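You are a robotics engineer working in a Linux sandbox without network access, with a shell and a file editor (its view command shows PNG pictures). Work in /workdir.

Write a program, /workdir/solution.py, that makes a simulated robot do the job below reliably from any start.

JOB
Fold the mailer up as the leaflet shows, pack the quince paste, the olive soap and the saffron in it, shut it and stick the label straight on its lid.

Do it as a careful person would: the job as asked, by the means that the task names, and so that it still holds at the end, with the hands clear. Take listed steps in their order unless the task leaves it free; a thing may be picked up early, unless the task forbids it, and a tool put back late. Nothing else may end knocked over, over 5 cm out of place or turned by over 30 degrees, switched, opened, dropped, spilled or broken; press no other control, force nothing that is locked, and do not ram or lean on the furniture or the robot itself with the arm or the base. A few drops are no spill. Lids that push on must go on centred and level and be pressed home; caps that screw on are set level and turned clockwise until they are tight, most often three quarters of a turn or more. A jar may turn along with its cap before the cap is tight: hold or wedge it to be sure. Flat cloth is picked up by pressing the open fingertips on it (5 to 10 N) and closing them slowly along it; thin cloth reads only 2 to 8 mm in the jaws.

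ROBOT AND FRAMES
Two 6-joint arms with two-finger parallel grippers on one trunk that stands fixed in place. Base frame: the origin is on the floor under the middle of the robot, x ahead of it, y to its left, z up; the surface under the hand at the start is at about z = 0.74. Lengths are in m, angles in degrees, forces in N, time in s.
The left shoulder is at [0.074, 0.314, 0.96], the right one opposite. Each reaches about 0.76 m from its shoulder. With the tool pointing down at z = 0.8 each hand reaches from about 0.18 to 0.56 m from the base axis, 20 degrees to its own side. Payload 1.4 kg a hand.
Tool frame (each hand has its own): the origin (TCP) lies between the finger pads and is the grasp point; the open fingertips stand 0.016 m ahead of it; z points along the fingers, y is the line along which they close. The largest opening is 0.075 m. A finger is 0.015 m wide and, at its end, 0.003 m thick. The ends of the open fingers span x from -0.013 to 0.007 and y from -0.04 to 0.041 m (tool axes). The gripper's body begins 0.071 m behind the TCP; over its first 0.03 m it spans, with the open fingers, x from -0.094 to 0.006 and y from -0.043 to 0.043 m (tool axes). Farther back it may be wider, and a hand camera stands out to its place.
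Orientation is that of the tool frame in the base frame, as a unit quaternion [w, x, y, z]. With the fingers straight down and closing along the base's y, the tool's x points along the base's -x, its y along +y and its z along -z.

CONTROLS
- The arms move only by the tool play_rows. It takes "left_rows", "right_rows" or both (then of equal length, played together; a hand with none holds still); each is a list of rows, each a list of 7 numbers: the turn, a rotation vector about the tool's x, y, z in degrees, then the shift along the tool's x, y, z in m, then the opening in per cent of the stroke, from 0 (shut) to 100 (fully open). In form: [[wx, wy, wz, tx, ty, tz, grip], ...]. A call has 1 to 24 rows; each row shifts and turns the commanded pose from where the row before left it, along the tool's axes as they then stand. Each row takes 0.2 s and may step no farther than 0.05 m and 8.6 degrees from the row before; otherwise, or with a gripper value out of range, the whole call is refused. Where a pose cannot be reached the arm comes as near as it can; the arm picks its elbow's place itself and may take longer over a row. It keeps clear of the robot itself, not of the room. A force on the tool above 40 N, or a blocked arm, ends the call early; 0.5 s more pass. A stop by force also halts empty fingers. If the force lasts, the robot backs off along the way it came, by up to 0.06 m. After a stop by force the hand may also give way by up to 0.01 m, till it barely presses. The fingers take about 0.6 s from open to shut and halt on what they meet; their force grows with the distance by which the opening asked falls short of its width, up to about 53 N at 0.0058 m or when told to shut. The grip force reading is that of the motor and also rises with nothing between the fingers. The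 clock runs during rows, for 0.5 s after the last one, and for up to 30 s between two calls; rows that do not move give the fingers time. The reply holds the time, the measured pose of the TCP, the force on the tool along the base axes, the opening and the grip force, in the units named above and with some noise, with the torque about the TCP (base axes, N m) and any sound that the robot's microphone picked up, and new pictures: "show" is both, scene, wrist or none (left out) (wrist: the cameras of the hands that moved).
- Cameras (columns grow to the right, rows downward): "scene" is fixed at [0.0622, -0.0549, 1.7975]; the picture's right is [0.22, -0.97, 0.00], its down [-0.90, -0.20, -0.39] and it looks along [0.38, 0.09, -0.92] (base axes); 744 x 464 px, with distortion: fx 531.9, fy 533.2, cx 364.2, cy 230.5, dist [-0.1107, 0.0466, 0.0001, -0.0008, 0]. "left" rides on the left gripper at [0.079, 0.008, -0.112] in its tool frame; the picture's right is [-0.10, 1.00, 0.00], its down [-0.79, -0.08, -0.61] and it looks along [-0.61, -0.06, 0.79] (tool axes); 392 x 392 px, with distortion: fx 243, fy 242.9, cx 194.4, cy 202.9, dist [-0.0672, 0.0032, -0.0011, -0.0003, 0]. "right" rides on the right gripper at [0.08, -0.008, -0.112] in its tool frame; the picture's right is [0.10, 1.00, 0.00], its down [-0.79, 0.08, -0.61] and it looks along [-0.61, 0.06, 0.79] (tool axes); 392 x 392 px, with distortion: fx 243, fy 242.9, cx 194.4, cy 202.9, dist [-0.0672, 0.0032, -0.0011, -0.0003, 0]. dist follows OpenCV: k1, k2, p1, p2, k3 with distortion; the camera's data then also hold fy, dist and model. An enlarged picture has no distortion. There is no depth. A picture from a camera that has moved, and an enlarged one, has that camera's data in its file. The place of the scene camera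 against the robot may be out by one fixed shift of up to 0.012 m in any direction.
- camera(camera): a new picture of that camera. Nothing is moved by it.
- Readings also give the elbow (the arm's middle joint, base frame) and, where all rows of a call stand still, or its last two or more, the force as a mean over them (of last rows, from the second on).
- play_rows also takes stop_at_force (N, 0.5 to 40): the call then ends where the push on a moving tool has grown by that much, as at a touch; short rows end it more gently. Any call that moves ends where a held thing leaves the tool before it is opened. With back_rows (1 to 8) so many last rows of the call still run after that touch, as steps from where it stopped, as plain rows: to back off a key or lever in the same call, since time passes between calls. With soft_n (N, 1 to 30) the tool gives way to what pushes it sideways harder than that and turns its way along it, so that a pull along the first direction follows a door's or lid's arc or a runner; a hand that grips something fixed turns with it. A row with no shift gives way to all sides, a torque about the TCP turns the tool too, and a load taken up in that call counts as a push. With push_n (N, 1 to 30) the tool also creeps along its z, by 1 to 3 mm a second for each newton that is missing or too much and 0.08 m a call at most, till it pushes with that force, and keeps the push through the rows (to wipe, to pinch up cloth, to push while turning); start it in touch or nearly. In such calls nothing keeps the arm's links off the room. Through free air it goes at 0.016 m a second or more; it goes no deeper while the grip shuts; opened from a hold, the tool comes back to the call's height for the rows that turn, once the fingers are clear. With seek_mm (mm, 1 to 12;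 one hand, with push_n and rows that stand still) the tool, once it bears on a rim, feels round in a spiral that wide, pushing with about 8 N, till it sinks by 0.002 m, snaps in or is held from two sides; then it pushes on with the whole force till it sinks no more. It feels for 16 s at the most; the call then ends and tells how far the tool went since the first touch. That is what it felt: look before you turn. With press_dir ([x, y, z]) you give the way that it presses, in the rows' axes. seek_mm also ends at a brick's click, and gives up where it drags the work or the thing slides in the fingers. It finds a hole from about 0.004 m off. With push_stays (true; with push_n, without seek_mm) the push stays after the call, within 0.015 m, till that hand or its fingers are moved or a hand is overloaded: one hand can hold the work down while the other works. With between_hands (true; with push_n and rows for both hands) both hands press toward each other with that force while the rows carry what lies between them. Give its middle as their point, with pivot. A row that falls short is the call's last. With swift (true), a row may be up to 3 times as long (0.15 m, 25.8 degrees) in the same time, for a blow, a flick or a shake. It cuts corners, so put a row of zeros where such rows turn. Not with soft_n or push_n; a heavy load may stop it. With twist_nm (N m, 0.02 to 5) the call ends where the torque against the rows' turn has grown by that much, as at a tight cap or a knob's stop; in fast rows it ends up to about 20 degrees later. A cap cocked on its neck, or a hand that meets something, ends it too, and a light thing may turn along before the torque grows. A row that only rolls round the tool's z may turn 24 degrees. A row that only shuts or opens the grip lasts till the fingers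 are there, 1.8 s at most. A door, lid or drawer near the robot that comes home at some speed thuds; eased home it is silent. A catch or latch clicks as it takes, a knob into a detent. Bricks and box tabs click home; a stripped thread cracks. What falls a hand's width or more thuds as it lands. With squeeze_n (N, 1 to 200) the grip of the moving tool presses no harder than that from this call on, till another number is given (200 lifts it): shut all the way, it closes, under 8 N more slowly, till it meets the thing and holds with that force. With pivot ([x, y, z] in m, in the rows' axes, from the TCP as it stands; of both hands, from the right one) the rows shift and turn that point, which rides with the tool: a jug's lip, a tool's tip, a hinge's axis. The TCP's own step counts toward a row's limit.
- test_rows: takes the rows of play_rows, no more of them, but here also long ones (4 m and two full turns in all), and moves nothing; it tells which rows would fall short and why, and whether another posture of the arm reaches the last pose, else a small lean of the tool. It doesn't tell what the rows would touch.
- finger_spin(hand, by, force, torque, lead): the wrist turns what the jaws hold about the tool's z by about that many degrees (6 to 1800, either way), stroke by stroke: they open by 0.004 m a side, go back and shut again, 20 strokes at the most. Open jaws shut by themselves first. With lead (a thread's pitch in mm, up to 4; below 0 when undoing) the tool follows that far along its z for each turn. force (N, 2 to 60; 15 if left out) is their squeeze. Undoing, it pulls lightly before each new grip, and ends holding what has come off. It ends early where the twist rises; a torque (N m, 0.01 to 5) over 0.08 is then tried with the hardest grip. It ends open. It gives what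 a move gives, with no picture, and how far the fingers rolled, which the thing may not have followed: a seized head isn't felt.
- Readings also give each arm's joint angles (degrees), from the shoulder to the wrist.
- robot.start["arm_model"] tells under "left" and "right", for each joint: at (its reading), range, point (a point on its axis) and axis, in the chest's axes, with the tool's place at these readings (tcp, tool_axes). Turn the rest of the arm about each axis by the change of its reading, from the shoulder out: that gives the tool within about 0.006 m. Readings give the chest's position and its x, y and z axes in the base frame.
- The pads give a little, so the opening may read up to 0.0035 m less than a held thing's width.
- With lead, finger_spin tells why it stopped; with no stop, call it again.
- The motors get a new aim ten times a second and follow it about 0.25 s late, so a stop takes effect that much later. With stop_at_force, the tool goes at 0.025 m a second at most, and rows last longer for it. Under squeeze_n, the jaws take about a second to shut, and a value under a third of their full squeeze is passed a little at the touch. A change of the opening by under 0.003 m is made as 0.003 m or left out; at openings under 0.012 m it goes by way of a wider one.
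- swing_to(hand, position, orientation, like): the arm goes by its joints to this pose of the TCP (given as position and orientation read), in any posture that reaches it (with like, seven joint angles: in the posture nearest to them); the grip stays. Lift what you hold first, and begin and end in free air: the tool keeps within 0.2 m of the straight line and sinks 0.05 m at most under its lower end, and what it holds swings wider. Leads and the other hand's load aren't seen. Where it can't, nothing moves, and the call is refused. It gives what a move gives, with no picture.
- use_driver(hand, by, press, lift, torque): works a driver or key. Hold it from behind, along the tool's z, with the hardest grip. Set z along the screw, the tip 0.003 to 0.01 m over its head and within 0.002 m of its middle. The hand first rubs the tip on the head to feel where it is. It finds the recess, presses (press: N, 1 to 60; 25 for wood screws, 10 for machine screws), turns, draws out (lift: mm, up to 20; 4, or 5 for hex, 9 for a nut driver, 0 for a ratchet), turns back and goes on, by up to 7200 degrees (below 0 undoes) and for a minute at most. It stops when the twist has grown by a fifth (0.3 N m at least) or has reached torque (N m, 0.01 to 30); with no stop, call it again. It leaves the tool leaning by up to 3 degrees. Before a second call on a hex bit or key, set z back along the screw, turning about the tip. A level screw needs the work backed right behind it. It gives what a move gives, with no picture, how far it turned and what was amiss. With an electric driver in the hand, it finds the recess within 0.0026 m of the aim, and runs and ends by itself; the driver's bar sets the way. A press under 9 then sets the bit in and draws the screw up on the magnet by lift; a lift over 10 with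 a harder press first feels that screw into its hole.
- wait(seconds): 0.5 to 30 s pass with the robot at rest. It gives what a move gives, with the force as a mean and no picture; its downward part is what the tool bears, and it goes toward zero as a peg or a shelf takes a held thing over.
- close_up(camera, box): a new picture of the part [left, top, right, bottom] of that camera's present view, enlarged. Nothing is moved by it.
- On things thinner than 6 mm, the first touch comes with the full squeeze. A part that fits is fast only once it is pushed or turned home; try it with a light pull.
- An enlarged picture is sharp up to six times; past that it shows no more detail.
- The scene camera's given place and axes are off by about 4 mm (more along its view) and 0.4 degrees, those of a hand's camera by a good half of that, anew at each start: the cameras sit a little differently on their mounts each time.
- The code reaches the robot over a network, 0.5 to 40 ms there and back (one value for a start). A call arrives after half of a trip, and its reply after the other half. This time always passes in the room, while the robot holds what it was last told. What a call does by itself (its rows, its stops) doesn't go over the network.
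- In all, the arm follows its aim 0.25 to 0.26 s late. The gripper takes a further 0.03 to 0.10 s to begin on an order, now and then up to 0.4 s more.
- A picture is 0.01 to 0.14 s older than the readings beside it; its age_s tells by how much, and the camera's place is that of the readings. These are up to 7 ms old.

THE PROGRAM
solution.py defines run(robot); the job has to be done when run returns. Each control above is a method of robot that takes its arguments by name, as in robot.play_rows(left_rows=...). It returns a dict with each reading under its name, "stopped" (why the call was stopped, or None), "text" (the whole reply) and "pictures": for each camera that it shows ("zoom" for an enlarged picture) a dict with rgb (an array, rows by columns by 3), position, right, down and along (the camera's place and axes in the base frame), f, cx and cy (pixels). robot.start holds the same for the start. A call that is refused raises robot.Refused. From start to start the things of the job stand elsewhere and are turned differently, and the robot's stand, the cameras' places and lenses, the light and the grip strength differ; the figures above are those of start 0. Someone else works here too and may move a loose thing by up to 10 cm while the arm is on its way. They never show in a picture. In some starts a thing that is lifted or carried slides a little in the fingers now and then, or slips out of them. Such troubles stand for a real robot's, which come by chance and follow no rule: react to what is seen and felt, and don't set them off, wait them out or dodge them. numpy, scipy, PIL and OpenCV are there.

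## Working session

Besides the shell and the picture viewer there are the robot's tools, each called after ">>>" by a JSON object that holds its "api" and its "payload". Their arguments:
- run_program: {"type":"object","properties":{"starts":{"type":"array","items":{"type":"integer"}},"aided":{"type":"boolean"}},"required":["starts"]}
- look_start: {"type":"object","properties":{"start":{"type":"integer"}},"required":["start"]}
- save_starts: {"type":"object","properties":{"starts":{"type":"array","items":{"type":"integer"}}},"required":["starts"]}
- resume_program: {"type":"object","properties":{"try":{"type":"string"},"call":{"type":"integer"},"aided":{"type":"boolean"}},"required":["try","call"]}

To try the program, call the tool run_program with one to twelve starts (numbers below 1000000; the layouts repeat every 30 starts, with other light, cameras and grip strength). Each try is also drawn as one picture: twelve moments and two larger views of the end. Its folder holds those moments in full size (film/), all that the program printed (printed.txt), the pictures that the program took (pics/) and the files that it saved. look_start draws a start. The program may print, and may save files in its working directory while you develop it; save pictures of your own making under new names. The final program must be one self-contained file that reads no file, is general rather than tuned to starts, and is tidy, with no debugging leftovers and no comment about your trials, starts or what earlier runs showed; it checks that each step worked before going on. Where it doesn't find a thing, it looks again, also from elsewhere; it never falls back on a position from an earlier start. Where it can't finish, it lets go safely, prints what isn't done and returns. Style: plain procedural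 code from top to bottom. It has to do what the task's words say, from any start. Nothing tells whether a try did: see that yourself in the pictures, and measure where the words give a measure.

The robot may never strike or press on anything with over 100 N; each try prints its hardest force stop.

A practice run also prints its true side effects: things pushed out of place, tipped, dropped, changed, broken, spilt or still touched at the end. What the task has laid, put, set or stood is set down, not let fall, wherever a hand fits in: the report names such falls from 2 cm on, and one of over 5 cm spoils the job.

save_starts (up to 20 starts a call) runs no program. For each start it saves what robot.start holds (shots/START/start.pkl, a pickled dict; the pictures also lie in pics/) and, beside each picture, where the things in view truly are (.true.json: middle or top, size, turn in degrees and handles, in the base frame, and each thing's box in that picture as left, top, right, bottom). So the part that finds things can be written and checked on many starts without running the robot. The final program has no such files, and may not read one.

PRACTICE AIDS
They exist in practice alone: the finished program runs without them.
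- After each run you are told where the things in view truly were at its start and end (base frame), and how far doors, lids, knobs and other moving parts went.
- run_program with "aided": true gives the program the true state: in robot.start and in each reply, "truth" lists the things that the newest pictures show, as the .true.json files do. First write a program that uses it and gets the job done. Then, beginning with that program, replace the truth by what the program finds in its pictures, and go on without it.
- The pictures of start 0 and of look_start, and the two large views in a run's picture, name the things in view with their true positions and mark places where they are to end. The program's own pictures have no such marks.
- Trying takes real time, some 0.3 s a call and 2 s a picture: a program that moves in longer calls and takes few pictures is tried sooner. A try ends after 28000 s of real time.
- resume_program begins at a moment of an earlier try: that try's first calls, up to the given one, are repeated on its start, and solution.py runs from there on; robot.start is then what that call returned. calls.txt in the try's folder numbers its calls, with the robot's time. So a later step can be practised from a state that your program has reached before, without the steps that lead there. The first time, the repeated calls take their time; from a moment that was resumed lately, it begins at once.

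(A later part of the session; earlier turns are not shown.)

>>> {"api": "run_program", "payload": {"starts": [61,65,66,67,72,73,74,77,78,64,69,79], "aided": true}}

```text
start 61: the program ran to its end; ended at 1742 s after 2021 calls; force stops 0; side effects: none; picture: runs/103_start61/film.png
truly, at the start (base frame, m): mailer middle [0.395, 0.126, 0.741], turned -77.0 degrees; quince paste middle [0.307, 0.435, 0.749], turned 76.0 degrees; mailer inside top [0.399, 0.127, 0.743], turned -77.0 degrees; olive soap middle [0.461, 0.445, 0.749], turned 165.0 degrees; saffron middle [0.417, -0.29, 0.748], turned 39.0 degrees; label middle [0.525, -0.192, 0.815], turned -91.0 degrees; mailer left front ear middle [0.286, 0.217, 0.741], turned to -0.0 degrees (shut 90.0, open 0.0); mailer left outer wall middle [0.366, 0.249, 0.741], turned to -0.0 degrees (shut 90.0, open 0.0); mailer left wall top middle [0.358, 0.283, 0.741], turned to 0.0 degrees (shut 90.0, open 0.0); mailer left inner wall middle [0.349, 0.318, 0.741], turned to 0.0 degrees (shut 90.0, open 0.0); mailer left back ear middle [0.452, 0.256, 0.741], turned to 0.0 degrees (shut 90.0, open 0.0); mailer front wall middle [0.311, 0.106, 0.741], turned to 0.0 degrees (shut 90.0, open 0.0); mailer right front ear middle [0.339, -0.004, 0.741], turned to -0.0 degrees (shut 90.0, open 0.0); mailer back wall middle [0.479, 0.146, 0.741], turned to -0.0 degrees (shut 90.0, open 0.0); mailer right wall top middle [0.433, -0.031, 0.741], turned to 0.0 degrees (shut 90.0, open 0.0); mailer right outer wall middle [0.424, 0.003, 0.741], turned to -0.0 degrees (shut 90.0, open 0.0)
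truly, at the end (base frame, m): mailer middle [0.427, 0.102, 0.741], turned -90.0 degrees; label middle [0.424, 0.08, 0.806], turned -90.0 degrees; mailer left wall top middle [0.426, 0.192, 0.807], turned to 81.1 degrees (shut 90.0, open 0.0); mailer left front ear middle [0.396, 0.192, 0.773], turned to 89.5 degrees (shut 90.0, open 0.0); mailer left outer wall middle [0.426, 0.196, 0.774], turned to 89.6 degrees (shut 90.0, open 0.0); mailer left inner wall middle [0.426, 0.188, 0.776], turned to 98.2 degrees (shut 90.0, open 0.0); mailer left lid wing middle [0.428, 0.18, 0.781], turned to 99.5 degrees (shut 90.0, open 0.0)
truly, parts that move: mailer left front ear turns from 90 (shut) to 0 (open) degrees: -0 at the start, -37.5 to 144.3 on the way, 89.5 at the end; mailer left outer wall turns from 90 (shut) to 0 (open) degrees: -0 at the start, -0 to 90.4 on the way, 89.6 at the end; mailer left wall top turns from 90 (shut) to 0 (open) degrees: 0 at the start, 0 to 98.4 on the way, 81.1 at the end; mailer left inner wall turns from 90 (shut) to 0 (open) degrees: 0 at the start, 0 to 111.3 on the way, 98.2 at the end; mailer left back ear turns from 90 (shut) to 0 (open) degrees: 0 at the start, -73.1 to 162.9 on the way, 89.5 at the end; mailer front wall turns from 90 (shut) to 0 (open) degrees: 0 at the start, 0 to 149.6 on the way, 89.3 at the end; mailer right front ear turns from 90 (shut) to 0 (open) degrees: -0 at the start, -37.5 to 141.8 on the way, 89.5 at the end; mailer back wall turns from 90 (shut) to 0 (open) degrees: -0 at the start, -0 to 159.6 on the way, 91 at the end

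start 65: the program ran to its end; ended at 1654 s after 1887 calls; force stops 0; side effects: none; picture: runs/103_start65/film.png
truly, at the start (base frame, m): mailer middle [0.451, 0.13, 0.741], turned -75.0 degrees; quince paste middle [0.45, 0.397, 0.749], turned -35.0 degrees; mailer inside top [0.454, 0.131, 0.743], turned -75.0 degrees; olive soap middle [0.307, 0.335, 0.749], turned 73.0 degrees; saffron middle [0.47, -0.226, 0.748], turned 127.0 degrees; label middle [0.622, -0.203, 0.815], turned -125.0 degrees; mailer left front ear middle [0.339, 0.218, 0.741], turned to -0.0 degrees (shut 90.0, open 0.0); mailer left outer wall middle [0.418, 0.252, 0.741], turned to -0.0 degrees (shut 90.0, open 0.0); mailer left wall top middle [0.409, 0.287, 0.741], turned to 0.0 degrees (shut 90.0, open 0.0); mailer left inner wall middle [0.4, 0.321, 0.741], turned to 0.0 degrees (shut 90.0, open 0.0); mailer front wall middle [0.367, 0.108, 0.741], turned to 0.0 degrees (shut 90.0, open 0.0); mailer left back ear middle [0.503, 0.262, 0.741], turned to 0.0 degrees (shut 90.0, open 0.0); mailer back wall middle [0.534, 0.153, 0.741], turned to -0.0 degrees (shut 90.0, open 0.0); mailer left lid wing middle [0.589, 0.277, 0.741], turned to 0.0 degrees (shut 90.0, open 0.0); mailer right front ear middle [0.398, -0.001, 0.741], turned to -0.0 degrees (shut 90.0, open 0.0); mailer right outer wall middle [0.483, 0.009, 0.741], turned to -0.0 degrees (shut 90.0, open 0.0)
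truly, at the end (base frame, m): mailer middle [0.404, 0.104, 0.741], turned -108.0 degrees; quince paste middle [0.438, 0.486, 0.749], turned 84.0 degrees; mailer inside top [0.407, 0.103, 0.743], turned -108.0 degrees; olive soap middle [0.414, 0.133, 0.752], turned -19.0 degrees; saffron middle [0.47, -0.226, 0.748], turned 127.0 degrees; label middle [0.622, -0.203, 0.815], turned -125.0 degrees; mailer left wall top middle [0.432, 0.19, 0.807], turned to 80.3 degrees (shut 90.0, open 0.0); mailer left outer wall middle [0.433, 0.193, 0.774], turned to 89.6 degrees (shut 90.0, open 0.0); mailer left inner wall middle [0.43, 0.187, 0.776], turned to 98.9 degrees (shut 90.0, open 0.0); mailer left lid wing middle [0.5, 0.185, 0.857], turned to 1.2 degrees (shut 90.0, open 0.0); mailer front wall middle [0.352, 0.121, 0.774], turned to 90.3 degrees (shut 90.0, open 0.0)
truly, parts that move: mailer left front ear turns from 90 (shut) to 0 (open) degrees: -0 at the start, -72.2 to 143.5 on the way, 89.5 at the end; mailer left outer wall turns from 90 (shut) to 0 (open) degrees: -0 at the start, -0 to 90.4 on the way, 89.6 at the end; mailer left wall top turns from 90 (shut) to 0 (open) degrees: 0 at the start, 0 to 98.6 on the way, 80.3 at the end; mailer left inner wall turns from 90 (shut) to 0 (open) degrees: 0 at the start, 0 to 108.5 on the way, 98.9 at the end; mailer front wall turns from 90 (shut) to 0 (open) degrees: 0 at the start, 0 to 159.4 on the way, 90.3 at the end; mailer left back ear turns from 90 (shut) to 0 (open) degrees: 0 at the start, -71 to 153 on the way, 89.5 at the end; mailer back wall turns from 90 (shut) to 0 (open) degrees: -0 at the start, -0 to 159 on the way, 89.6 at the end; mailer left lid wing turns from 90 (shut) to 0 (open) degrees: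 0 at the start, 0 to 3.6 on the way, 1.2 at the end

start 66: the program ran to its end; ended at 1489 s after 1564 calls; force stops 0; side effects: none; picture: runs/103_start66/film.png
truly, at the start (base frame, m): mailer middle [0.375, 0.099, 0.741], turned -94.0 degrees; quince paste middle [0.376, 0.475, 0.749], turned 48.0 degrees; mailer inside top [0.379, 0.099, 0.743], turned -94.0 degrees; olive soap middle [0.537, 0.481, 0.749], turned 96.0 degrees; saffron middle [0.35, -0.19, 0.748], turned 175.0 degrees; label middle [0.565, -0.252, 0.815], turned -50.0 degrees; mailer right front ear middle [0.282, -0.008, 0.741], turned to -0.0 degrees (shut 90.0, open 0.0); mailer left outer wall middle [0.384, 0.225, 0.741], turned to -0.0 degrees (shut 90.0, open 0.0); mailer left wall top middle [0.387, 0.26, 0.741], turned to 0.0 degrees (shut 90.0, open 0.0); mailer left front ear middle [0.298, 0.219, 0.741], turned to -0.0 degrees (shut 90.0, open 0.0); mailer left inner wall middle [0.389, 0.296, 0.741], turned to 0.0 degrees (shut 90.0, open 0.0); mailer right outer wall middle [0.366, -0.027, 0.741], turned to -0.0 degrees (shut 90.0, open 0.0); mailer right wall top middle [0.363, -0.062, 0.741], turned to 0.0 degrees (shut 90.0, open 0.0); mailer right inner wall middle [0.36, -0.098, 0.741], turned to 0.0 degrees (shut 90.0, open 0.0); mailer left back ear middle [0.468, 0.206, 0.741], turned to 0.0 degrees (shut 90.0, open 0.0); mailer front wall middle [0.289, 0.105, 0.741], turned to 0.0 degrees (shut 90.0, open 0.0)
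truly, at the end (base frame, m): mailer middle [0.405, 0.086, 0.741], turned -89.0 degrees; label middle [0.405, 0.066, 0.806], turned -89.0 degrees; mailer left wall top middle [0.403, 0.176, 0.807], turned to 80.5 degrees (shut 90.0, open 0.0); mailer left front ear middle [0.373, 0.175, 0.773], turned to 89.5 degrees (shut 90.0, open 0.0); mailer left outer wall middle [0.403, 0.179, 0.774], turned to 89.6 degrees (shut 90.0, open 0.0); mailer left inner wall middle [0.403, 0.172, 0.776], turned to 98.8 degrees (shut 90.0, open 0.0); mailer left lid wing middle [0.405, 0.164, 0.781], turned to 98.5 degrees (shut 90.0, open 0.0)
truly, parts that move: mailer right front ear turns from 90 (shut) to 0 (open) degrees: -0 at the start, -29.5 to 140.8 on the way, 89.5 at the end; mailer left outer wall turns from 90 (shut) to 0 (open) degrees: -0 at the start, -0 to 90.4 on the way, 89.6 at the end; mailer left wall top turns from 90 (shut) to 0 (open) degrees: 0 at the start, 0 to 99.3 on the way, 80.5 at the end; mailer left front ear turns from 90 (shut) to 0 (open) degrees: -0 at the start, -29.5 to 142.2 on the way, 89.5 at the end; mailer left inner wall turns from 90 (shut) to 0 (open) degrees: 0 at the start, 0 to 99 on the way, 98.8 at the end; mailer right outer wall turns from 90 (shut) to 0 (open) degrees: -0 at the start, -0 to 90.4 on the way, 89.6 at the end; mailer right wall top turns from 90 (shut) to 0 (open) degrees: 0 at the start, 0 to 99 on the way, 81.3 at the end; mailer right inner wall turns from 90 (shut) to 0 (open) degrees: 0 at the start, 0 to 110.4 on the way, 98 at the end

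start 67: the program ran to its end; ended at 2173 s after 2141 calls; force stops 0; side effects: none; picture: runs/103_start67/film.png
truly, at the start (base frame, m): mailer middle [0.353, 0.085, 0.741], turned -142.0 degrees; quince paste middle [0.298, 0.398, 0.749], turned 37.0 degrees; mailer inside top [0.355, 0.082, 0.743], turned -142.0 degrees; olive soap middle [0.278, 0.495, 0.749], turned 162.0 degrees; saffron middle [0.318, -0.183, 0.748], turned 162.0 degrees; label middle [0.498, -0.23, 0.815], turned -95.0 degrees; mailer right back ear middle [0.314, -0.052, 0.741], turned to 0.0 degrees (shut 90.0, open 0.0); mailer right outer wall middle [0.253, 0.009, 0.741], turned to -0.0 degrees (shut 90.0, open 0.0); mailer right wall top middle [0.225, -0.013, 0.741], turned to 0.0 degrees (shut 90.0, open 0.0); mailer right inner wall middle [0.197, -0.035, 0.741], turned to 0.0 degrees (shut 90.0, open 0.0); mailer right lid wing middle [0.373, -0.115, 0.741], turned to 0.0 degrees (shut 90.0, open 0.0); mailer right front ear middle [0.211, 0.083, 0.741], turned to -0.0 degrees (shut 90.0, open 0.0); mailer back wall middle [0.406, 0.017, 0.741], turned to -0.0 degrees (shut 90.0, open 0.0); mailer lid middle [0.457, -0.051, 0.741], turned to -0.0 degrees (shut 90.0, open 0.0); mailer front wall middle [0.3, 0.154, 0.741], turned to 0.0 degrees (shut 90.0, open 0.0); mailer left front ear middle [0.391, 0.222, 0.741], turned to -0.0 degrees (shut 90.0, open 0.0)
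truly, at the end (base frame, m): mailer middle [0.419, 0.097, 0.741], turned -89.0 degrees; label middle [0.415, 0.075, 0.806], turned -89.0 degrees; mailer left wall top middle [0.418, 0.187, 0.807], turned to 81.2 degrees (shut 90.0, open 0.0); mailer left front ear middle [0.387, 0.187, 0.773], turned to 89.5 degrees (shut 90.0, open 0.0); mailer left outer wall middle [0.418, 0.19, 0.774], turned to 89.6 degrees (shut 90.0, open 0.0); mailer left inner wall middle [0.418, 0.183, 0.776], turned to 98.1 degrees (shut 90.0, open 0.0); mailer left lid wing middle [0.419, 0.175, 0.781], turned to 99.3 degrees (shut 90.0, open 0.0)
truly, parts that move: mailer right back ear turns from 90 (shut) to 0 (open) degrees: 0 at the start, -70.9 to 141.9 on the way, 89.5 at the end; mailer right outer wall turns from 90 (shut) to 0 (open) degrees: -0 at the start, -0 to 90.4 on the way, 89.6 at the end; mailer right wall top turns from 90 (shut) to 0 (open) degrees: 0 at the start, 0 to 99 on the way, 81.1 at the end; mailer right inner wall turns from 90 (shut) to 0 (open) degrees: 0 at the start, 0 to 107.7 on the way, 98.2 at the end; mailer right lid wing turns from 90 (shut) to 0 (open) degrees: 0 at the start, -1.1 to 172 on the way, 97.3 at the end; mailer right front ear turns from 90 (shut) to 0 (open) degrees: -0 at the start, -69.7 to 143.9 on the way, 89.5 at the end; mailer back wall turns from 90 (shut) to 0 (open) degrees: -0 at the start, -0 to 158.9 on the way, 91 at the end; mailer lid turns from 90 (shut) to 0 (open) degrees: -0 at the start, -28.7 to 91.5 on the way, 91.5 at the end

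start 72: the program ran to its end; ended at 1386 s after 1447 calls; force stops 0; side effects: none; picture: runs/103_start72/film.png
truly, at the start (base frame, m): mailer middle [0.473, 0.106, 0.741], turned -108.0 degrees; quince paste middle [0.4, 0.334, 0.749], turned 9.0 degrees; mailer inside top [0.476, 0.105, 0.743], turned -108.0 degrees; olive soap middle [0.693, 0.336, 0.749], turned 132.0 degrees; saffron middle [0.429, -0.282, 0.748], turned -123.0 degrees; label middle [0.624, -0.209, 0.815], turned -103.0 degrees; mailer right inner wall middle [0.41, -0.081, 0.741], turned to 0.0 degrees (shut 90.0, open 0.0); mailer left front ear middle [0.428, 0.241, 0.741], turned to -0.0 degrees (shut 90.0, open 0.0); mailer right wall top middle [0.421, -0.048, 0.741], turned to 0.0 degrees (shut 90.0, open 0.0); mailer right front ear middle [0.356, 0.025, 0.741], turned to -0.0 degrees (shut 90.0, open 0.0); mailer front wall middle [0.391, 0.133, 0.741], turned to 0.0 degrees (shut 90.0, open 0.0); mailer right outer wall middle [0.433, -0.014, 0.741], turned to -0.0 degrees (shut 90.0, open 0.0); mailer left outer wall middle [0.513, 0.225, 0.741], turned to -0.0 degrees (shut 90.0, open 0.0); mailer left wall top middle [0.524, 0.259, 0.741], turned to 0.0 degrees (shut 90.0, open 0.0); mailer right back ear middle [0.517, -0.029, 0.741], turned to 0.0 degrees (shut 90.0, open 0.0); mailer left inner wall middle [0.535, 0.293, 0.741], turned to 0.0 degrees (shut 90.0, open 0.0)
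truly, at the end (base frame, m): mailer middle [0.405, 0.109, 0.741], turned -89.0 degrees; label middle [0.403, 0.089, 0.806], turned -90.0 degrees; mailer left wall top middle [0.404, 0.199, 0.807], turned to 80.5 degrees (shut 90.0, open 0.0); mailer left front ear middle [0.373, 0.198, 0.773], turned to 89.5 degrees (shut 90.0, open 0.0); mailer left outer wall middle [0.404, 0.202, 0.774], turned to 89.6 degrees (shut 90.0, open 0.0); mailer left inner wall middle [0.404, 0.195, 0.776], turned to 98.8 degrees (shut 90.0, open 0.0); mailer left lid wing middle [0.405, 0.187, 0.781], turned to 99.5 degrees (shut 90.0, open 0.0)
truly, parts that move: mailer right inner wall turns from 90 (shut) to 0 (open) degrees: 0 at the start, 0 to 107 on the way, 98.5 at the end; mailer left front ear turns from 90 (shut) to 0 (open) degrees: -0 at the start, -59.8 to 145.6 on the way, 89.5 at the end; mailer right wall top turns from 90 (shut) to 0 (open) degrees: 0 at the start, 0 to 97.7 on the way, 80.7 at the end; mailer right front ear turns from 90 (shut) to 0 (open) degrees: -0 at the start, -59.8 to 138.1 on the way, 89.5 at the end; mailer front wall turns from 90 (shut) to 0 (open) degrees: 0 at the start, 0 to 156 on the way, 89.3 at the end; mailer right outer wall turns from 90 (shut) to 0 (open) degrees: -0 at the start, -0 to 90.4 on the way, 89.6 at the end; mailer left outer wall turns from 90 (shut) to 0 (open) degrees: -0 at the start, -0.3 to 90.4 on the way, 89.6 at the end; mailer left wall top turns from 90 (shut) to 0 (open) degrees: 0 at the start, 0 to 98.8 on the way, 80.5 at the end

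start 73: the program ran to its end; ended at 1951 s after 2102 calls; force stops 0; side effects: none; picture: runs/103_start73/film.png
truly, at the start (base frame, m): mailer middle [0.45, 0.16, 0.741], turned -136.0 degrees; quince paste middle [0.417, 0.514, 0.749], turned -128.0 degrees; mailer inside top [0.452, 0.157, 0.743], turned -136.0 degrees; olive soap middle [0.412, 0.386, 0.749], turned 118.0 degrees; saffron middle [0.285, -0.298, 0.748], turned -97.0 degrees; label middle [0.572, -0.291, 0.815], turned -78.0 degrees; mailer front wall middle [0.389, 0.221, 0.741], turned to 0.0 degrees (shut 90.0, open 0.0); mailer right front ear middle [0.309, 0.141, 0.741], turned to -0.0 degrees (shut 90.0, open 0.0); mailer left front ear middle [0.472, 0.3, 0.741], turned to -0.0 degrees (shut 90.0, open 0.0); mailer right outer wall middle [0.359, 0.072, 0.741], turned to -0.0 degrees (shut 90.0, open 0.0); mailer right wall top middle [0.334, 0.047, 0.741], turned to 0.0 degrees (shut 90.0, open 0.0); mailer right inner wall middle [0.309, 0.022, 0.741], turned to 0.0 degrees (shut 90.0, open 0.0); mailer left outer wall middle [0.54, 0.248, 0.741], turned to -0.0 degrees (shut 90.0, open 0.0); mailer left wall top middle [0.565, 0.273, 0.741], turned to 0.0 degrees (shut 90.0, open 0.0); mailer back wall middle [0.51, 0.098, 0.741], turned to -0.0 degrees (shut 90.0, open 0.0); mailer right back ear middle [0.428, 0.019, 0.741], turned to 0.0 degrees (shut 90.0, open 0.0)
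truly, at the end (base frame, m): mailer middle [0.412, 0.091, 0.741], turned -90.0 degrees; label middle [0.416, 0.069, 0.806], turned -90.0 degrees; mailer left wall top middle [0.411, 0.181, 0.807], turned to 80.7 degrees (shut 90.0, open 0.0); mailer left front ear middle [0.381, 0.181, 0.773], turned to 89.5 degrees (shut 90.0, open 0.0); mailer left outer wall middle [0.411, 0.185, 0.774], turned to 89.6 degrees (shut 90.0, open 0.0); mailer left inner wall middle [0.411, 0.178, 0.776], turned to 98.6 degrees (shut 90.0, open 0.0); mailer left lid wing middle [0.413, 0.169, 0.781], turned to 99.1 degrees (shut 90.0, open 0.0)
truly, parts that move: mailer front wall turns from 90 (shut) to 0 (open) degrees: 0 at the start, 0 to 157.2 on the way, 89.3 at the end; mailer right front ear turns from 90 (shut) to 0 (open) degrees: -0 at the start, -64.2 to 140 on the way, 89.5 at the end; mailer left front ear turns from 90 (shut) to 0 (open) degrees: -0 at the start, -64.2 to 142.2 on the way, 89.5 at the end; mailer right outer wall turns from 90 (shut) to 0 (open) degrees: -0 at the start, -0 to 90.4 on the way, 89.6 at the end; mailer right wall top turns from 90 (shut) to 0 (open) degrees: 0 at the start, 0 to 99.2 on the way, 80.5 at the end; mailer right inner wall turns from 90 (shut) to 0 (open) degrees: 0 at the start, 0 to 109.2 on the way, 98.7 at the end; mailer left outer wall turns from 90 (shut) to 0 (open) degrees: -0 at the start, -0 to 90.4 on the way, 89.6 at the end; mailer left wall top turns from 90 (shut) to 0 (open) degrees: 0 at the start, 0 to 98.5 on the way, 80.7 at the end

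start 74: the program ran to its end; ended at 1692 s after 1912 calls; force stops 0; side effects: none; picture: runs/103_start74/film.png
truly, at the start (base frame, m): mailer middle [0.509, 0.035, 0.741], turned -157.0 degrees; quince paste middle [0.426, 0.251, 0.749], turned -124.0 degrees; mailer inside top [0.51, 0.032, 0.743], turned -157.0 degrees; olive soap middle [0.579, 0.296, 0.749], turned -40.0 degrees; saffron middle [0.334, -0.195, 0.748], turned 109.0 degrees; label middle [0.419, -0.346, 0.815], turned -72.0 degrees; mailer right inner wall middle [0.327, -0.041, 0.741], turned to 0.0 degrees (shut 90.0, open 0.0); mailer right wall top middle [0.359, -0.028, 0.741], turned to 0.0 degrees (shut 90.0, open 0.0); mailer right front ear middle [0.371, 0.069, 0.741], turned to -0.0 degrees (shut 90.0, open 0.0); mailer right back ear middle [0.437, -0.087, 0.741], turned to 0.0 degrees (shut 90.0, open 0.0); mailer right outer wall middle [0.392, -0.014, 0.741], turned to -0.0 degrees (shut 90.0, open 0.0); mailer front wall middle [0.475, 0.115, 0.741], turned to 0.0 degrees (shut 90.0, open 0.0); mailer right lid wing middle [0.478, -0.164, 0.741], turned to 0.0 degrees (shut 90.0, open 0.0); label feeder middle [0.458, -0.333, 0.777], turned -72.0 degrees; mailer back wall middle [0.542, -0.045, 0.741], turned to -0.0 degrees (shut 90.0, open 0.0); mailer left front ear middle [0.58, 0.158, 0.741], turned to -0.0 degrees (shut 90.0, open 0.0)
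truly, at the end (base frame, m): mailer middle [0.4, 0.121, 0.741], turned -108.0 degrees; quince paste middle [0.484, 0.504, 0.749], turned -97.0 degrees; mailer inside top [0.404, 0.119, 0.743], turned -108.0 degrees; olive soap middle [0.413, 0.149, 0.752], turned -19.0 degrees; saffron middle [0.334, -0.195, 0.748], turned 109.0 degrees; label middle [0.419, -0.346, 0.815], turned -72.0 degrees; label feeder middle [0.458, -0.333, 0.777], turned -72.0 degrees; mailer left wall top middle [0.428, 0.206, 0.807], turned to 81.0 degrees (shut 90.0, open 0.0); mailer left outer wall middle [0.429, 0.209, 0.774], turned to 89.6 degrees (shut 90.0, open 0.0); mailer left inner wall middle [0.427, 0.203, 0.776], turned to 98.3 degrees (shut 90.0, open 0.0); mailer left lid wing middle [0.496, 0.201, 0.858], turned to 0.7 degrees (shut 90.0, open 0.0); mailer front wall middle [0.349, 0.137, 0.774], turned to 90.0 degrees (shut 90.0, open 0.0)
truly, parts that move: mailer right inner wall turns from 90 (shut) to 0 (open) degrees: 0 at the start, 0 to 105.8 on the way, 98.8 at the end; mailer right wall top turns from 90 (shut) to 0 (open) degrees: 0 at the start, 0 to 99 on the way, 80.4 at the end; mailer right front ear turns from 90 (shut) to 0 (open) degrees: -0 at the start, -48.8 to 141 on the way, 89.5 at the end; mailer right back ear turns from 90 (shut) to 0 (open) degrees: 0 at the start, -71.3 to 144.8 on the way, 89.5 at the end; mailer right outer wall turns from 90 (shut) to 0 (open) degrees: -0 at the start, -0 to 90.4 on the way, 89.6 at the end; mailer front wall turns from 90 (shut) to 0 (open) degrees: 0 at the start, 0 to 152.6 on the way, 90 at the end; mailer right lid wing turns from 90 (shut) to 0 (open) degrees: 0 at the start, -1.5 to 0.7 on the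 way, -1.3 at the end; mailer back wall turns from 90 (shut) to 0 (open) degrees: -0 at the start, -0 to 159 on the way, 89.6 at the end

start 77: the program ran to its end; ended at 1890 s after 2020 calls; force stops 0; side effects: none; picture: runs/103_start77/film.png
truly, at the start (base frame, m): mailer middle [0.448, 0.041, 0.741], turned -90.0 degrees; quince paste middle [0.472, 0.465, 0.749], turned 80.0 degrees; mailer inside top [0.452, 0.041, 0.743], turned -90.0 degrees; olive soap middle [0.565, 0.322, 0.749], turned -5.0 degrees; saffron middle [0.635, -0.158, 0.748], turned 13.0 degrees; label middle [0.539, -0.303, 0.815], turned -65.0 degrees; mailer left front ear middle [0.364, 0.155, 0.741], turned to -0.0 degrees (shut 90.0, open 0.0); mailer left outer wall middle [0.449, 0.167, 0.741], turned to -0.0 degrees (shut 90.0, open 0.0); mailer left wall top middle [0.449, 0.203, 0.741], turned to 0.0 degrees (shut 90.0, open 0.0); mailer left inner wall middle [0.449, 0.238, 0.741], turned to 0.0 degrees (shut 90.0, open 0.0); mailer front wall middle [0.362, 0.042, 0.741], turned to 0.0 degrees (shut 90.0, open 0.0); mailer left back ear middle [0.534, 0.154, 0.741], turned to 0.0 degrees (shut 90.0, open 0.0); mailer back wall middle [0.535, 0.041, 0.741], turned to -0.0 degrees (shut 90.0, open 0.0); mailer right front ear middle [0.363, -0.072, 0.741], turned to -0.0 degrees (shut 90.0, open 0.0); mailer left lid wing middle [0.62, 0.146, 0.741], turned to 0.0 degrees (shut 90.0, open 0.0); mailer right outer wall middle [0.448, -0.085, 0.741], turned to -0.0 degrees (shut 90.0, open 0.0)
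truly, at the end (base frame, m): mailer middle [0.428, 0.107, 0.741], turned -89.0 degrees; label middle [0.422, 0.093, 0.806], turned -89.0 degrees; mailer left wall top middle [0.426, 0.197, 0.807], turned to 80.5 degrees (shut 90.0, open 0.0); mailer left front ear middle [0.395, 0.196, 0.773], turned to 89.5 degrees (shut 90.0, open 0.0); mailer left outer wall middle [0.426, 0.201, 0.774], turned to 89.6 degrees (shut 90.0, open 0.0); mailer left inner wall middle [0.426, 0.193, 0.776], turned to 98.7 degrees (shut 90.0, open 0.0); mailer left lid wing middle [0.428, 0.185, 0.781], turned to 99.5 degrees (shut 90.0, open 0.0); label feeder middle [0.576, -0.285, 0.777], turned -65.0 degrees
truly, parts that move: mailer left front ear turns from 90 (shut) to 0 (open) degrees: -0 at the start, -29.3 to 144.6 on the way, 89.5 at the end; mailer left outer wall turns from 90 (shut) to 0 (open) degrees: -0 at the start, -0 to 90.4 on the way, 89.6 at the end; mailer left wall top turns from 90 (shut) to 0 (open) degrees: 0 at the start, 0 to 98.3 on the way, 80.5 at the end; mailer left inner wall turns from 90 (shut) to 0 (open) degrees: 0 at the start, 0 to 99 on the way, 98.7 at the end; mailer front wall turns from 90 (shut) to 0 (open) degrees: 0 at the start, 0 to 147.6 on the way, 89.3 at the end; mailer left back ear turns from 90 (shut) to 0 (open) degrees: 0 at the start, -72.1 to 152.5 on the way, 89.5 at the end; mailer back wall turns from 90 (shut) to 0 (open) degrees: -0 at the start, -0.1 to 159.3 on the way, 91 at the end; mailer right front ear turns from 90 (shut) to 0 (open) degrees: -0 at the start, -29.3 to 142 on the way, 89.5 at the end

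start 78: the program ran to its end; ended at 1641 s after 1690 calls; force stops 0; side effects: none; picture: runs/103_start78/film.png
truly, at the start (base frame, m): mailer middle [0.389, 0.11, 0.741], turned -113.0 degrees; quince paste middle [0.389, 0.381, 0.749], turned 5.0 degrees; mailer inside top [0.392, 0.108, 0.743], turned -113.0 degrees; olive soap middle [0.585, 0.374, 0.749], turned -111.0 degrees; saffron middle [0.277, -0.175, 0.748], turned -94.0 degrees; label middle [0.488, -0.302, 0.815], turned -61.0 degrees; mailer right inner wall middle [0.313, -0.072, 0.741], turned to 0.0 degrees (shut 90.0, open 0.0); mailer right wall top middle [0.327, -0.04, 0.741], turned to 0.0 degrees (shut 90.0, open 0.0); mailer right outer wall middle [0.341, -0.007, 0.741], turned to -0.0 degrees (shut 90.0, open 0.0); mailer right back ear middle [0.424, -0.028, 0.741], turned to 0.0 degrees (shut 90.0, open 0.0); mailer right front ear middle [0.267, 0.037, 0.741], turned to -0.0 degrees (shut 90.0, open 0.0); mailer right lid wing middle [0.507, -0.054, 0.741], turned to 0.0 degrees (shut 90.0, open 0.0); mailer back wall middle [0.469, 0.077, 0.741], turned to -0.0 degrees (shut 90.0, open 0.0); mailer front wall middle [0.309, 0.143, 0.741], turned to 0.0 degrees (shut 90.0, open 0.0); mailer lid middle [0.547, 0.044, 0.741], turned to -0.0 degrees (shut 90.0, open 0.0); label feeder middle [0.524, -0.282, 0.777], turned -61.0 degrees
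truly, at the end (base frame, m): mailer middle [0.421, 0.116, 0.741], turned -88.0 degrees; label middle [0.422, 0.098, 0.806], turned -88.0 degrees; mailer left wall top middle [0.417, 0.206, 0.807], turned to 80.9 degrees (shut 90.0, open 0.0); mailer left front ear middle [0.387, 0.205, 0.773], turned to 89.5 degrees (shut 90.0, open 0.0); mailer left outer wall middle [0.417, 0.21, 0.774], turned to 89.6 degrees (shut 90.0, open 0.0); label feeder middle [0.524, -0.282, 0.777], turned -61.0 degrees; mailer left inner wall middle [0.417, 0.203, 0.776], turned to 98.4 degrees (shut 90.0, open 0.0); mailer left lid wing middle [0.419, 0.194, 0.781], turned to 99.3 degrees (shut 90.0, open 0.0)
truly, parts that move: mailer right inner wall turns from 90 (shut) to 0 (open) degrees: 0 at the start, 0 to 98.9 on the way, 98.6 at the end; mailer right wall top turns from 90 (shut) to 0 (open) degrees: 0 at the start, 0 to 97 on the way, 80.6 at the end; mailer right outer wall turns from 90 (shut) to 0 (open) degrees: -0 at the start, -0 to 90.4 on the way, 89.6 at the end; mailer right back ear turns from 90 (shut) to 0 (open) degrees: 0 at the start, -71.1 to 141.1 on the way, 89.5 at the end; mailer right front ear turns from 90 (shut) to 0 (open) degrees: -0 at the start, -27.9 to 143.3 on the way, 89.5 at the end; mailer right lid wing turns from 90 (shut) to 0 (open) degrees: 0 at the start, -1.2 to 172 on the way, 96.9 at the end; mailer back wall turns from 90 (shut) to 0 (open) degrees: -0 at the start, -0.1 to 159 on the way, 91 at the end; mailer front wall turns from 90 (shut) to 0 (open) degrees: 0 at the start, 0 to 147.1 on the way, 89.3 at the end

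start 64: the program ran to its end; ended at 344 s after 324 calls; force stops 0; side effects: none; picture: runs/103_start64/film.png
truly, at the start (base frame, m): mailer middle [0.353, 0.155, 0.741], turned -87.0 degrees; quince paste middle [0.457, 0.592, 0.749], turned 134.0 degrees; mailer inside top [0.357, 0.155, 0.743], turned -87.0 degrees; olive soap middle [0.686, 0.49, 0.749], turned -177.0 degrees; saffron middle [0.422, -0.214, 0.748], turned -7.0 degrees; label middle [0.507, -0.228, 0.815], turned -84.0 degrees; mailer right front ear middle [0.275, 0.036, 0.741], turned to -0.0 degrees (shut 90.0, open 0.0); mailer right wall top middle [0.362, -0.007, 0.741], turned to 0.0 degrees (shut 90.0, open 0.0); mailer right inner wall middle [0.365, -0.042, 0.741], turned to 0.0 degrees (shut 90.0, open 0.0); mailer right outer wall middle [0.36, 0.029, 0.741], turned to -0.0 degrees (shut 90.0, open 0.0); mailer front wall middle [0.267, 0.15, 0.741], turned to -0.0 degrees (shut 90.0, open 0.0); mailer right back ear middle [0.445, 0.047, 0.741], turned to 0.0 degrees (shut 90.0, open 0.0); mailer left front ear middle [0.261, 0.264, 0.741], turned to -0.0 degrees (shut 90.0, open 0.0); mailer left outer wall middle [0.345, 0.281, 0.741], turned to -0.0 degrees (shut 90.0, open 0.0); mailer left wall top middle [0.343, 0.317, 0.741], turned to 0.0 degrees (shut 90.0, open 0.0); mailer left inner wall middle [0.341, 0.352, 0.741], turned to 0.0 degrees (shut 90.0, open 0.0)
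truly, at the end (base frame, m): mailer middle [0.368, 0.097, 0.741], turned 0.0 degrees; quince paste middle [0.457, 0.592, 0.749], turned 134.0 degrees; mailer inside top [0.368, 0.101, 0.743], turned 0.0 degrees; olive soap middle [0.686, 0.49, 0.749], turned -177.0 degrees; label middle [0.507, -0.228, 0.815], turned -84.0 degrees; mailer tuck flap middle [0.368, 0.304, 0.867], turned to 15.7 degrees (shut 90.0, open 0.0); mailer left lid wing middle [0.262, 0.245, 0.813], turned to 0.2 degrees (shut 90.0, open 0.0); mailer lid middle [0.368, 0.245, 0.813], turned to -0.4 degrees (shut 90.0, open 0.0); mailer left back ear middle [0.254, 0.176, 0.76], turned to 0.0 degrees (shut 90.0, open 0.0); mailer back wall middle [0.368, 0.177, 0.761], turned to 37.5 degrees (shut 90.0, open 0.0); mailer left wall top middle [0.206, 0.097, 0.74], turned to -0.0 degrees (shut 90.0, open 0.0); mailer left outer wall middle [0.242, 0.097, 0.741], turned to -0.8 degrees (shut 90.0, open 0.0); mailer left inner wall middle [0.171, 0.097, 0.74], turned to -0.0 degrees (shut 90.0, open 0.0)
truly, parts that move: mailer right front ear turns from 90 (shut) to 0 (open) degrees: -0 at the start, -0 to -0 on the way, 0 at the end; mailer right wall top turns from 90 (shut) to 0 (open) degrees: 0 at the start, 0 to 0.1 on the way, 0.1 at the end; mailer right inner wall turns from 90 (shut) to 0 (open) degrees: 0 at the start, 0 to 0 on the way, 0 at the end; mailer right outer wall turns from 90 (shut) to 0 (open) degrees: -0 at the start, -0 to 0.3 on the way, 0 at the end; mailer front wall turns from 90 (shut) to 0 (open) degrees: -0 at the start, -0 to 53.9 on the way, 22.8 at the end; mailer right back ear turns from 90 (shut) to 0 (open) degrees: 0 at the start, 0 to 0.1 on the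 way, 0 at the end; mailer left front ear turns from 90 (shut) to 0 (open) degrees: -0 at the start, -0 to -0 on the way, 0 at the end; mailer left outer wall turns from 90 (shut) to 0 (open) degrees: -0 at the start, -0.9 to -0 on the way, -0.8 at the end

start 69: the program ran to its end; ended at 1359 s after 1476 calls; force stops 0; side effects: none; picture: runs/103_start69/film.png
truly, at the start (base frame, m): mailer middle [0.316, 0.094, 0.741], turned -98.0 degrees; quince paste middle [0.295, 0.392, 0.749], turned 115.0 degrees; mailer inside top [0.32, 0.093, 0.743], turned -98.0 degrees; olive soap middle [0.528, 0.373, 0.749], turned -94.0 degrees; saffron middle [0.366, -0.194, 0.748], turned 154.0 degrees; label middle [0.496, -0.203, 0.815], turned -109.0 degrees; mailer right wall top middle [0.295, -0.067, 0.741], turned to 0.0 degrees (shut 90.0, open 0.0); mailer right inner wall middle [0.29, -0.102, 0.741], turned to 0.0 degrees (shut 90.0, open 0.0); mailer right outer wall middle [0.3, -0.031, 0.741], turned to -0.0 degrees (shut 90.0, open 0.0); mailer right front ear middle [0.217, -0.008, 0.741], turned to -0.0 degrees (shut 90.0, open 0.0); mailer right back ear middle [0.386, -0.03, 0.741], turned to 0.0 degrees (shut 90.0, open 0.0); mailer front wall middle [0.231, 0.105, 0.741], turned to -0.0 degrees (shut 90.0, open 0.0); mailer left front ear middle [0.247, 0.218, 0.741], turned to -0.0 degrees (shut 90.0, open 0.0); mailer back wall middle [0.402, 0.082, 0.741], turned to -0.0 degrees (shut 90.0, open 0.0); mailer left outer wall middle [0.333, 0.219, 0.741], turned to -0.0 degrees (shut 90.0, open 0.0); mailer right lid wing middle [0.472, -0.034, 0.741], turned to 0.0 degrees (shut 90.0, open 0.0)
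truly, at the end (base frame, m): mailer middle [0.416, 0.081, 0.741], turned -88.0 degrees; label middle [0.414, 0.06, 0.806], turned -88.0 degrees; mailer left wall top middle [0.413, 0.171, 0.807], turned to 80.5 degrees (shut 90.0, open 0.0); mailer left front ear middle [0.383, 0.17, 0.773], turned to 89.5 degrees (shut 90.0, open 0.0); mailer left outer wall middle [0.413, 0.174, 0.774], turned to 89.6 degrees (shut 90.0, open 0.0); mailer left inner wall middle [0.414, 0.167, 0.776], turned to 98.8 degrees (shut 90.0, open 0.0); mailer left lid wing middle [0.415, 0.147, 0.787], turned to 132.6 degrees (shut 90.0, open 0.0)
truly, parts that move: mailer right wall top turns from 90 (shut) to 0 (open) degrees: 0 at the start, 0 to 96.7 on the way, 84.4 at the end; mailer right inner wall turns from 90 (shut) to 0 (open) degrees: 0 at the start, 0 to 110.9 on the way, 95 at the end; mailer right outer wall turns from 90 (shut) to 0 (open) degrees: -0 at the start, -0 to 90.4 on the way, 89.6 at the end; mailer right front ear turns from 90 (shut) to 0 (open) degrees: -0 at the start, -27.9 to 141.7 on the way, 89.5 at the end; mailer right back ear turns from 90 (shut) to 0 (open) degrees: 0 at the start, -66.2 to 140.6 on the way, 89.5 at the end; mailer front wall turns from 90 (shut) to 0 (open) degrees: -0 at the start, -0 to 147 on the way, 89.4 at the end; mailer left front ear turns from 90 (shut) to 0 (open) degrees: -0 at the start, -27.9 to 142.5 on the way, 89.5 at the end; mailer back wall turns from 90 (shut) to 0 (open) degrees: -0 at the start, -0 to 157.6 on the way, 91 at the end

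start 79: the program ran to its end; ended at 1705 s after 1968 calls; force stops 0; side effects: none; picture: runs/103_start79/film.png
truly, at the start (base frame, m): mailer middle [0.445, 0.057, 0.741], turned -102.0 degrees; quince paste middle [0.455, 0.404, 0.749], turned -130.0 degrees; mailer inside top [0.449, 0.057, 0.743], turned -102.0 degrees; olive soap middle [0.69, 0.205, 0.749], turned -26.0 degrees; saffron middle [0.705, -0.121, 0.748], turned 51.0 degrees; label middle [0.513, -0.293, 0.815], turned -74.0 degrees; mailer right front ear middle [0.338, -0.036, 0.741], turned to -0.0 degrees (shut 90.0, open 0.0); mailer right inner wall middle [0.404, -0.135, 0.741], turned to 0.0 degrees (shut 90.0, open 0.0); mailer right wall top middle [0.411, -0.101, 0.741], turned to 0.0 degrees (shut 90.0, open 0.0); mailer front wall middle [0.361, 0.076, 0.741], turned to 0.0 degrees (shut 90.0, open 0.0); mailer left front ear middle [0.386, 0.187, 0.741], turned to -0.0 degrees (shut 90.0, open 0.0); mailer right outer wall middle [0.419, -0.066, 0.741], turned to -0.0 degrees (shut 90.0, open 0.0); mailer left outer wall middle [0.472, 0.181, 0.741], turned to -0.0 degrees (shut 90.0, open 0.0); mailer right back ear middle [0.504, -0.072, 0.741], turned to 0.0 degrees (shut 90.0, open 0.0); mailer left wall top middle [0.479, 0.216, 0.741], turned to 0.0 degrees (shut 90.0, open 0.0); mailer left inner wall middle [0.487, 0.25, 0.741], turned to 0.0 degrees (shut 90.0, open 0.0)
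truly, at the end (base frame, m): mailer middle [0.416, 0.098, 0.741], turned -89.0 degrees; label middle [0.415, 0.076, 0.806], turned -88.0 degrees; mailer left wall top middle [0.414, 0.188, 0.807], turned to 80.0 degrees (shut 90.0, open 0.0); mailer left front ear middle [0.384, 0.187, 0.773], turned to 89.5 degrees (shut 90.0, open 0.0); mailer left outer wall middle [0.414, 0.191, 0.774], turned to 89.7 degrees (shut 90.0, open 0.0); mailer left inner wall middle [0.414, 0.184, 0.776], turned to 99.3 degrees (shut 90.0, open 0.0); mailer left lid wing middle [0.416, 0.164, 0.787], turned to 132.7 degrees (shut 90.0, open 0.0); label feeder middle [0.553, -0.281, 0.777], turned -74.0 degrees
truly, parts that move: mailer right front ear turns from 90 (shut) to 0 (open) degrees: -0 at the start, -48.5 to 141.9 on the way, 89.5 at the end; mailer right inner wall turns from 90 (shut) to 0 (open) degrees: 0 at the start, 0 to 109.4 on the way, 98.8 at the end; mailer right wall top turns from 90 (shut) to 0 (open) degrees: 0 at the start, 0 to 99.1 on the way, 80.4 at the end; mailer front wall turns from 90 (shut) to 0 (open) degrees: 0 at the start, 0 to 152.6 on the way, 89.3 at the end; mailer left front ear turns from 90 (shut) to 0 (open) degrees: -0 at the start, -48.5 to 144.4 on the way, 89.5 at the end; mailer right outer wall turns from 90 (shut) to 0 (open) degrees: -0 at the start, -0 to 90.4 on the way, 89.6 at the end; mailer left outer wall turns from 90 (shut) to 0 (open) degrees: -0 at the start, -0.1 to 90.4 on the way, 89.7 at the end; mailer right back ear turns from 90 (shut) to 0 (open) degrees: 0 at the start, -69.5 to 148.6 on the way, 89.5 at the end
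```

```bash
cd /workdir; grep -E "FAIL|TROUBLE|PRINT|!!|Error" runs/103_start*/log.txt | grep -v click | cut -c10-230
```

```text
start61/log.txt:FAIL the cartons stay in the way ['clear_table:1280'] @394
start61/log.txt:PRINT Trouble: the cartons stay in the way.
start61/log.txt:.pack(olive soap,(-0.032, -0.032, -0.032)) @1126-1336 TROUBLE the olive soap could not be packed M(395,111,-109.3) t0 mine[1.0,-1.8,0.0] ba89 fr90 LBE90 LFE90 LI98 LO90 LT81 li-12 RBE90 RFE90 RI99 RO90 RT8
start61/log.txt:FAIL the olive soap could not be packed ['pack_cartons:1793', 'pack:1328'] @1336
start61/log.txt:PRINT Trouble: the olive soap could not be packed.
start64/log.txt:.crease_back() @218-231 TROUBLE right hand would fall short: row 3, 4 (row 3: the arm would meet the robot's body; short by 0.014 m and 2.0 degrees; no clear posture reaches the last pose from here; it doe
start64/log.txt:FAIL right hand would fall short: row 3, 4 (row 3: the arm would meet the robot's body; short by 0.014 m and 2.0 degrees; no clear posture reaches the last pose from here; it does with the tool turned by [
start64/log.txt:PRINT Trouble: right hand would fall short: row 3, 4 (row 3: the arm would meet the robot's body; short by 0.014 m and 2.0 degrees; no clear posture reaches
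start64/log.txt:PRINT The right hand is hindered: right hand would fall short: row 2, 3, 4 (row 2: the arm would meet the robot's body; short by 0.015 m and 0.0 degrees; no
start64/log.txt:.raise_back() @258-268 TROUBLE the tuck flap is not between the fingers M(378,114,0.9) t0 mine[-7.7,-0.9,-1.5] ba38 fr23 tu16
start64/log.txt:FAIL the tuck flap is not between the fingers ['fold_back_wall:1537', 'raise_back:1497', 'pinch_tuck:1487'] @268
start64/log.txt:PRINT Trouble: the tuck flap is not between the fingers.
start64/log.txt:.raise_back() @292-302 TROUBLE the tuck flap is not between the fingers M(378,114,0.9) t0 mine[-3.8,-0.0,-0.2] ba38 fr23 tu16
start64/log.txt:FAIL the tuck flap is not between the fingers ['fold_back_wall:1537', 'raise_back:1497', 'pinch_tuck:1487'] @302
start64/log.txt:PRINT Trouble: the tuck flap is not between the fingers.
start64/log.txt:TROUBLE gave up []
start65/log.txt:.pack(olive soap,(-0.032, -0.032, -0.032)) @921-1131 TROUBLE the olive soap could not be packed M(400,113,-109.9) t0 mine[0.8,-2.0,0.1] ba89 fr90 LBE90 LFE90 LI99 LO90 LT80 li-12 RBE90 RFE90 RI99 RO90 RT80
start65/log.txt:FAIL the olive soap could not be packed ['pack_cartons:1793', 'pack:1328'] @1131
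start65/log.txt:PRINT Trouble: the olive soap could not be packed.
start65/log.txt:.pack(quince paste,(0.026, 0.026, 0.006)) @1402-1612 TROUBLE the quince paste could not be packed M(397,120,-110.9) t0 mine[0.9,-1.7,-0.1] ba90 fr90 LBE90 LFE90 LI99 LO90 LT80 li-12 RBE90 RFE90 RI99 RO90 R
start65/log.txt:FAIL the quince paste could not be packed ['pack_cartons:1793', 'pack:1328'] @1612
start65/log.txt:PRINT Trouble: the quince paste could not be packed.
start65/log.txt:.pack(quince paste,(0.026, 0.026, 0.006)) @1657-1867 TROUBLE the quince paste could not be packed M(400,114,-107.9) t0 mine[0.7,-2.3,0.1] ba90 fr90 LBE90 LFE90 LI99 LO90 LT80 li-14 RBE90 RFE90 RI99 RO90 RT
start65/log.txt:FAIL the quince paste could not be packed ['pack_cartons:1793', 'pack:1328'] @1867
start65/log.txt:PRINT Trouble: the quince paste could not be packed.
start65/log.txt:TROUBLE gave up []
start67/log.txt:FAIL the blank can't be brought to the work place ['lay_out:1386'] @414
start67/log.txt:PRINT Trouble: the blank can't be brought to the work place.
start67/log.txt:FAIL the blank can't be brought to the work place ['lay_out:1386'] @600
start67/log.txt:PRINT Trouble: the blank can't be brought to the work place.
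start67/log.txt:.pack(saffron,(0.048, 0.056, 0.041)) @1610-1820 TROUBLE the saffron could not be packed M(397,111,-110.8) t0 mine[-0.8,-2.2,-0.1] ba90 fr90 LBE90 LFE90 LI98 LO90 LT81 li-13 RBE90 RFE90 RI98 RO90 RT81 tu14
start67/log.txt:FAIL the saffron could not be packed ['pack_cartons:1793', 'pack:1328'] @1820
start67/log.txt:PRINT Trouble: the saffron could not be packed.
start69/log.txt:FAIL the lid doesn't stay shut ['shut_lid:1942'] @1379
start69/log.txt:PRINT Trouble: the lid doesn't stay shut.
start73/log.txt:.pack(olive soap,(-0.032, -0.032, -0.032)) @961-1171 TROUBLE the olive soap could not be packed M(394,108,-106.5) t0 mine[-0.8,-1.3,-0.3] ba89 fr90 LBE90 LFE90 LI99 LO90 LT81 li-10 RBE90 RFE90 RI99 RO90 RT
start73/log.txt:FAIL the olive soap could not be packed ['pack_cartons:1793', 'pack:1328'] @1171
start73/log.txt:PRINT Trouble: the olive soap could not be packed.
start73/log.txt:.pack(saffron,(0.048, 0.056, 0.041)) @1580-1751 TROUBLE the saffron could not be packed M(405,105,-104.5) t0 mine[-0.7,-0.9,-0.7] ba90 fr90 LBE90 LFE90 LI99 LO90 LT81 li-10 RBE90 RFE90 RI99 RO90 RT80 tu15
start73/log.txt:FAIL the saffron could not be packed ['pack_cartons:1793', 'pack:1328'] @1751
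start73/log.txt:PRINT Trouble: the saffron could not be packed.
start74/log.txt:..pick(olive soap,left,0,28) @1145-1161 TROUBLE stopped in row 6 (left hand): the held thing left the tool; the commanded pose is now the measured one M(395,112,-109.7) t0 mine[1.9,-0.0,0.6] ba90 fr90 LBE9
start74/log.txt:.pack(olive soap,(-0.032, -0.032, -0.032)) @1047-1276 TROUBLE the olive soap could not be packed M(395,112,-109.7) t0 mine[1.8,0.5,0.8] ba90 fr90 LBE90 LFE90 LI98 LO90 LT81 li-12 RBE90 RFE90 RI99 RO90 RT80
start74/log.txt:FAIL the olive soap could not be packed ['pack_cartons:1793', 'pack:1328'] @1276
start74/log.txt:PRINT Trouble: the olive soap could not be packed.
start74/log.txt:.pack(quince paste,(0.026, 0.026, 0.006)) @1427-1637 TROUBLE the quince paste could not be packed M(401,115,-109.7) t0 mine[1.7,0.4,0.6] ba90 fr90 LBE90 LFE90 LI98 LO90 LT81 li-12 RBE90 RFE90 RI99 RO90 RT8
start74/log.txt:FAIL the quince paste could not be packed ['pack_cartons:1793', 'pack:1328'] @1637
start74/log.txt:PRINT Trouble: the quince paste could not be packed.
start74/log.txt:.pack(quince paste,(0.026, 0.026, 0.006)) @1682-1892 TROUBLE the quince paste could not be packed M(401,112,-107.7) t0 mine[2.5,0.8,0.0] ba90 fr90 LBE90 LFE90 LI98 LO90 LT81 li-13 RBE90 RFE90 RI99 RO90 RT8
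start74/log.txt:FAIL the quince paste could not be packed ['pack_cartons:1793', 'pack:1328'] @1892
start74/log.txt:PRINT Trouble: the quince paste could not be packed.
start74/log.txt:TROUBLE gave up []
start77/log.txt:FAIL the cartons stay in the way ['clear_table:1280'] @438
start77/log.txt:PRINT Trouble: the cartons stay in the way.
start77/log.txt:.pack(olive soap,(-0.032, -0.032, -0.032)) @1036-1246 TROUBLE the olive soap could not be packed M(399,109,-109.0) t0 mine[1.8,-2.5,0.0] ba90 fr90 LBE90 LFE90 LI99 LO90 LT80 li-12 RBE90 RFE90 RI99 RO90 RT8
start77/log.txt:FAIL the olive soap could not be packed ['pack_cartons:1793', 'pack:1328'] @1246
start77/log.txt:PRINT Trouble: the olive soap could not be packed.
start77/log.txt:.pack(saffron,(0.048, 0.056, 0.041)) @1385-1549 TROUBLE the saffron could not be packed M(400,111,-108.0) t0 mine[1.5,-2.1,0.1] ba90 fr90 LBE90 LFE90 LI99 LO90 LT80 li-12 RBE90 RFE90 RI99 RO90 RT81 tu13
start77/log.txt:FAIL the saffron could not be packed ['pack_cartons:1793', 'pack:1328'] @1549
start77/log.txt:PRINT Trouble: the saffron could not be packed.
start78/log.txt:  !! 393 press:1397 stopped in row 4 (right hand): the arm was blocked (hand on something outside); the commanded pose is now the measured one  
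start78/log.txt:.pack(saffron,(0.048, 0.056, 0.041)) @1164-1367 TROUBLE the saffron could not be packed M(395,114,-110.6) t0 mine[0.9,-1.3,-0.1] ba90 fr90 LBE90 LFE90 LI98 LO90 LT81 li-13 RBE90 RFE90 RI99 RO90 RT80 tu13
start78/log.txt:FAIL the saffron could not be packed ['pack_cartons:1793', 'pack:1328'] @1367
start78/log.txt:PRINT Trouble: the saffron could not be packed.
start79/log.txt:FAIL the cartons stay in the way ['clear_table:1280'] @572
start79/log.txt:PRINT Trouble: the cartons stay in the way.
```

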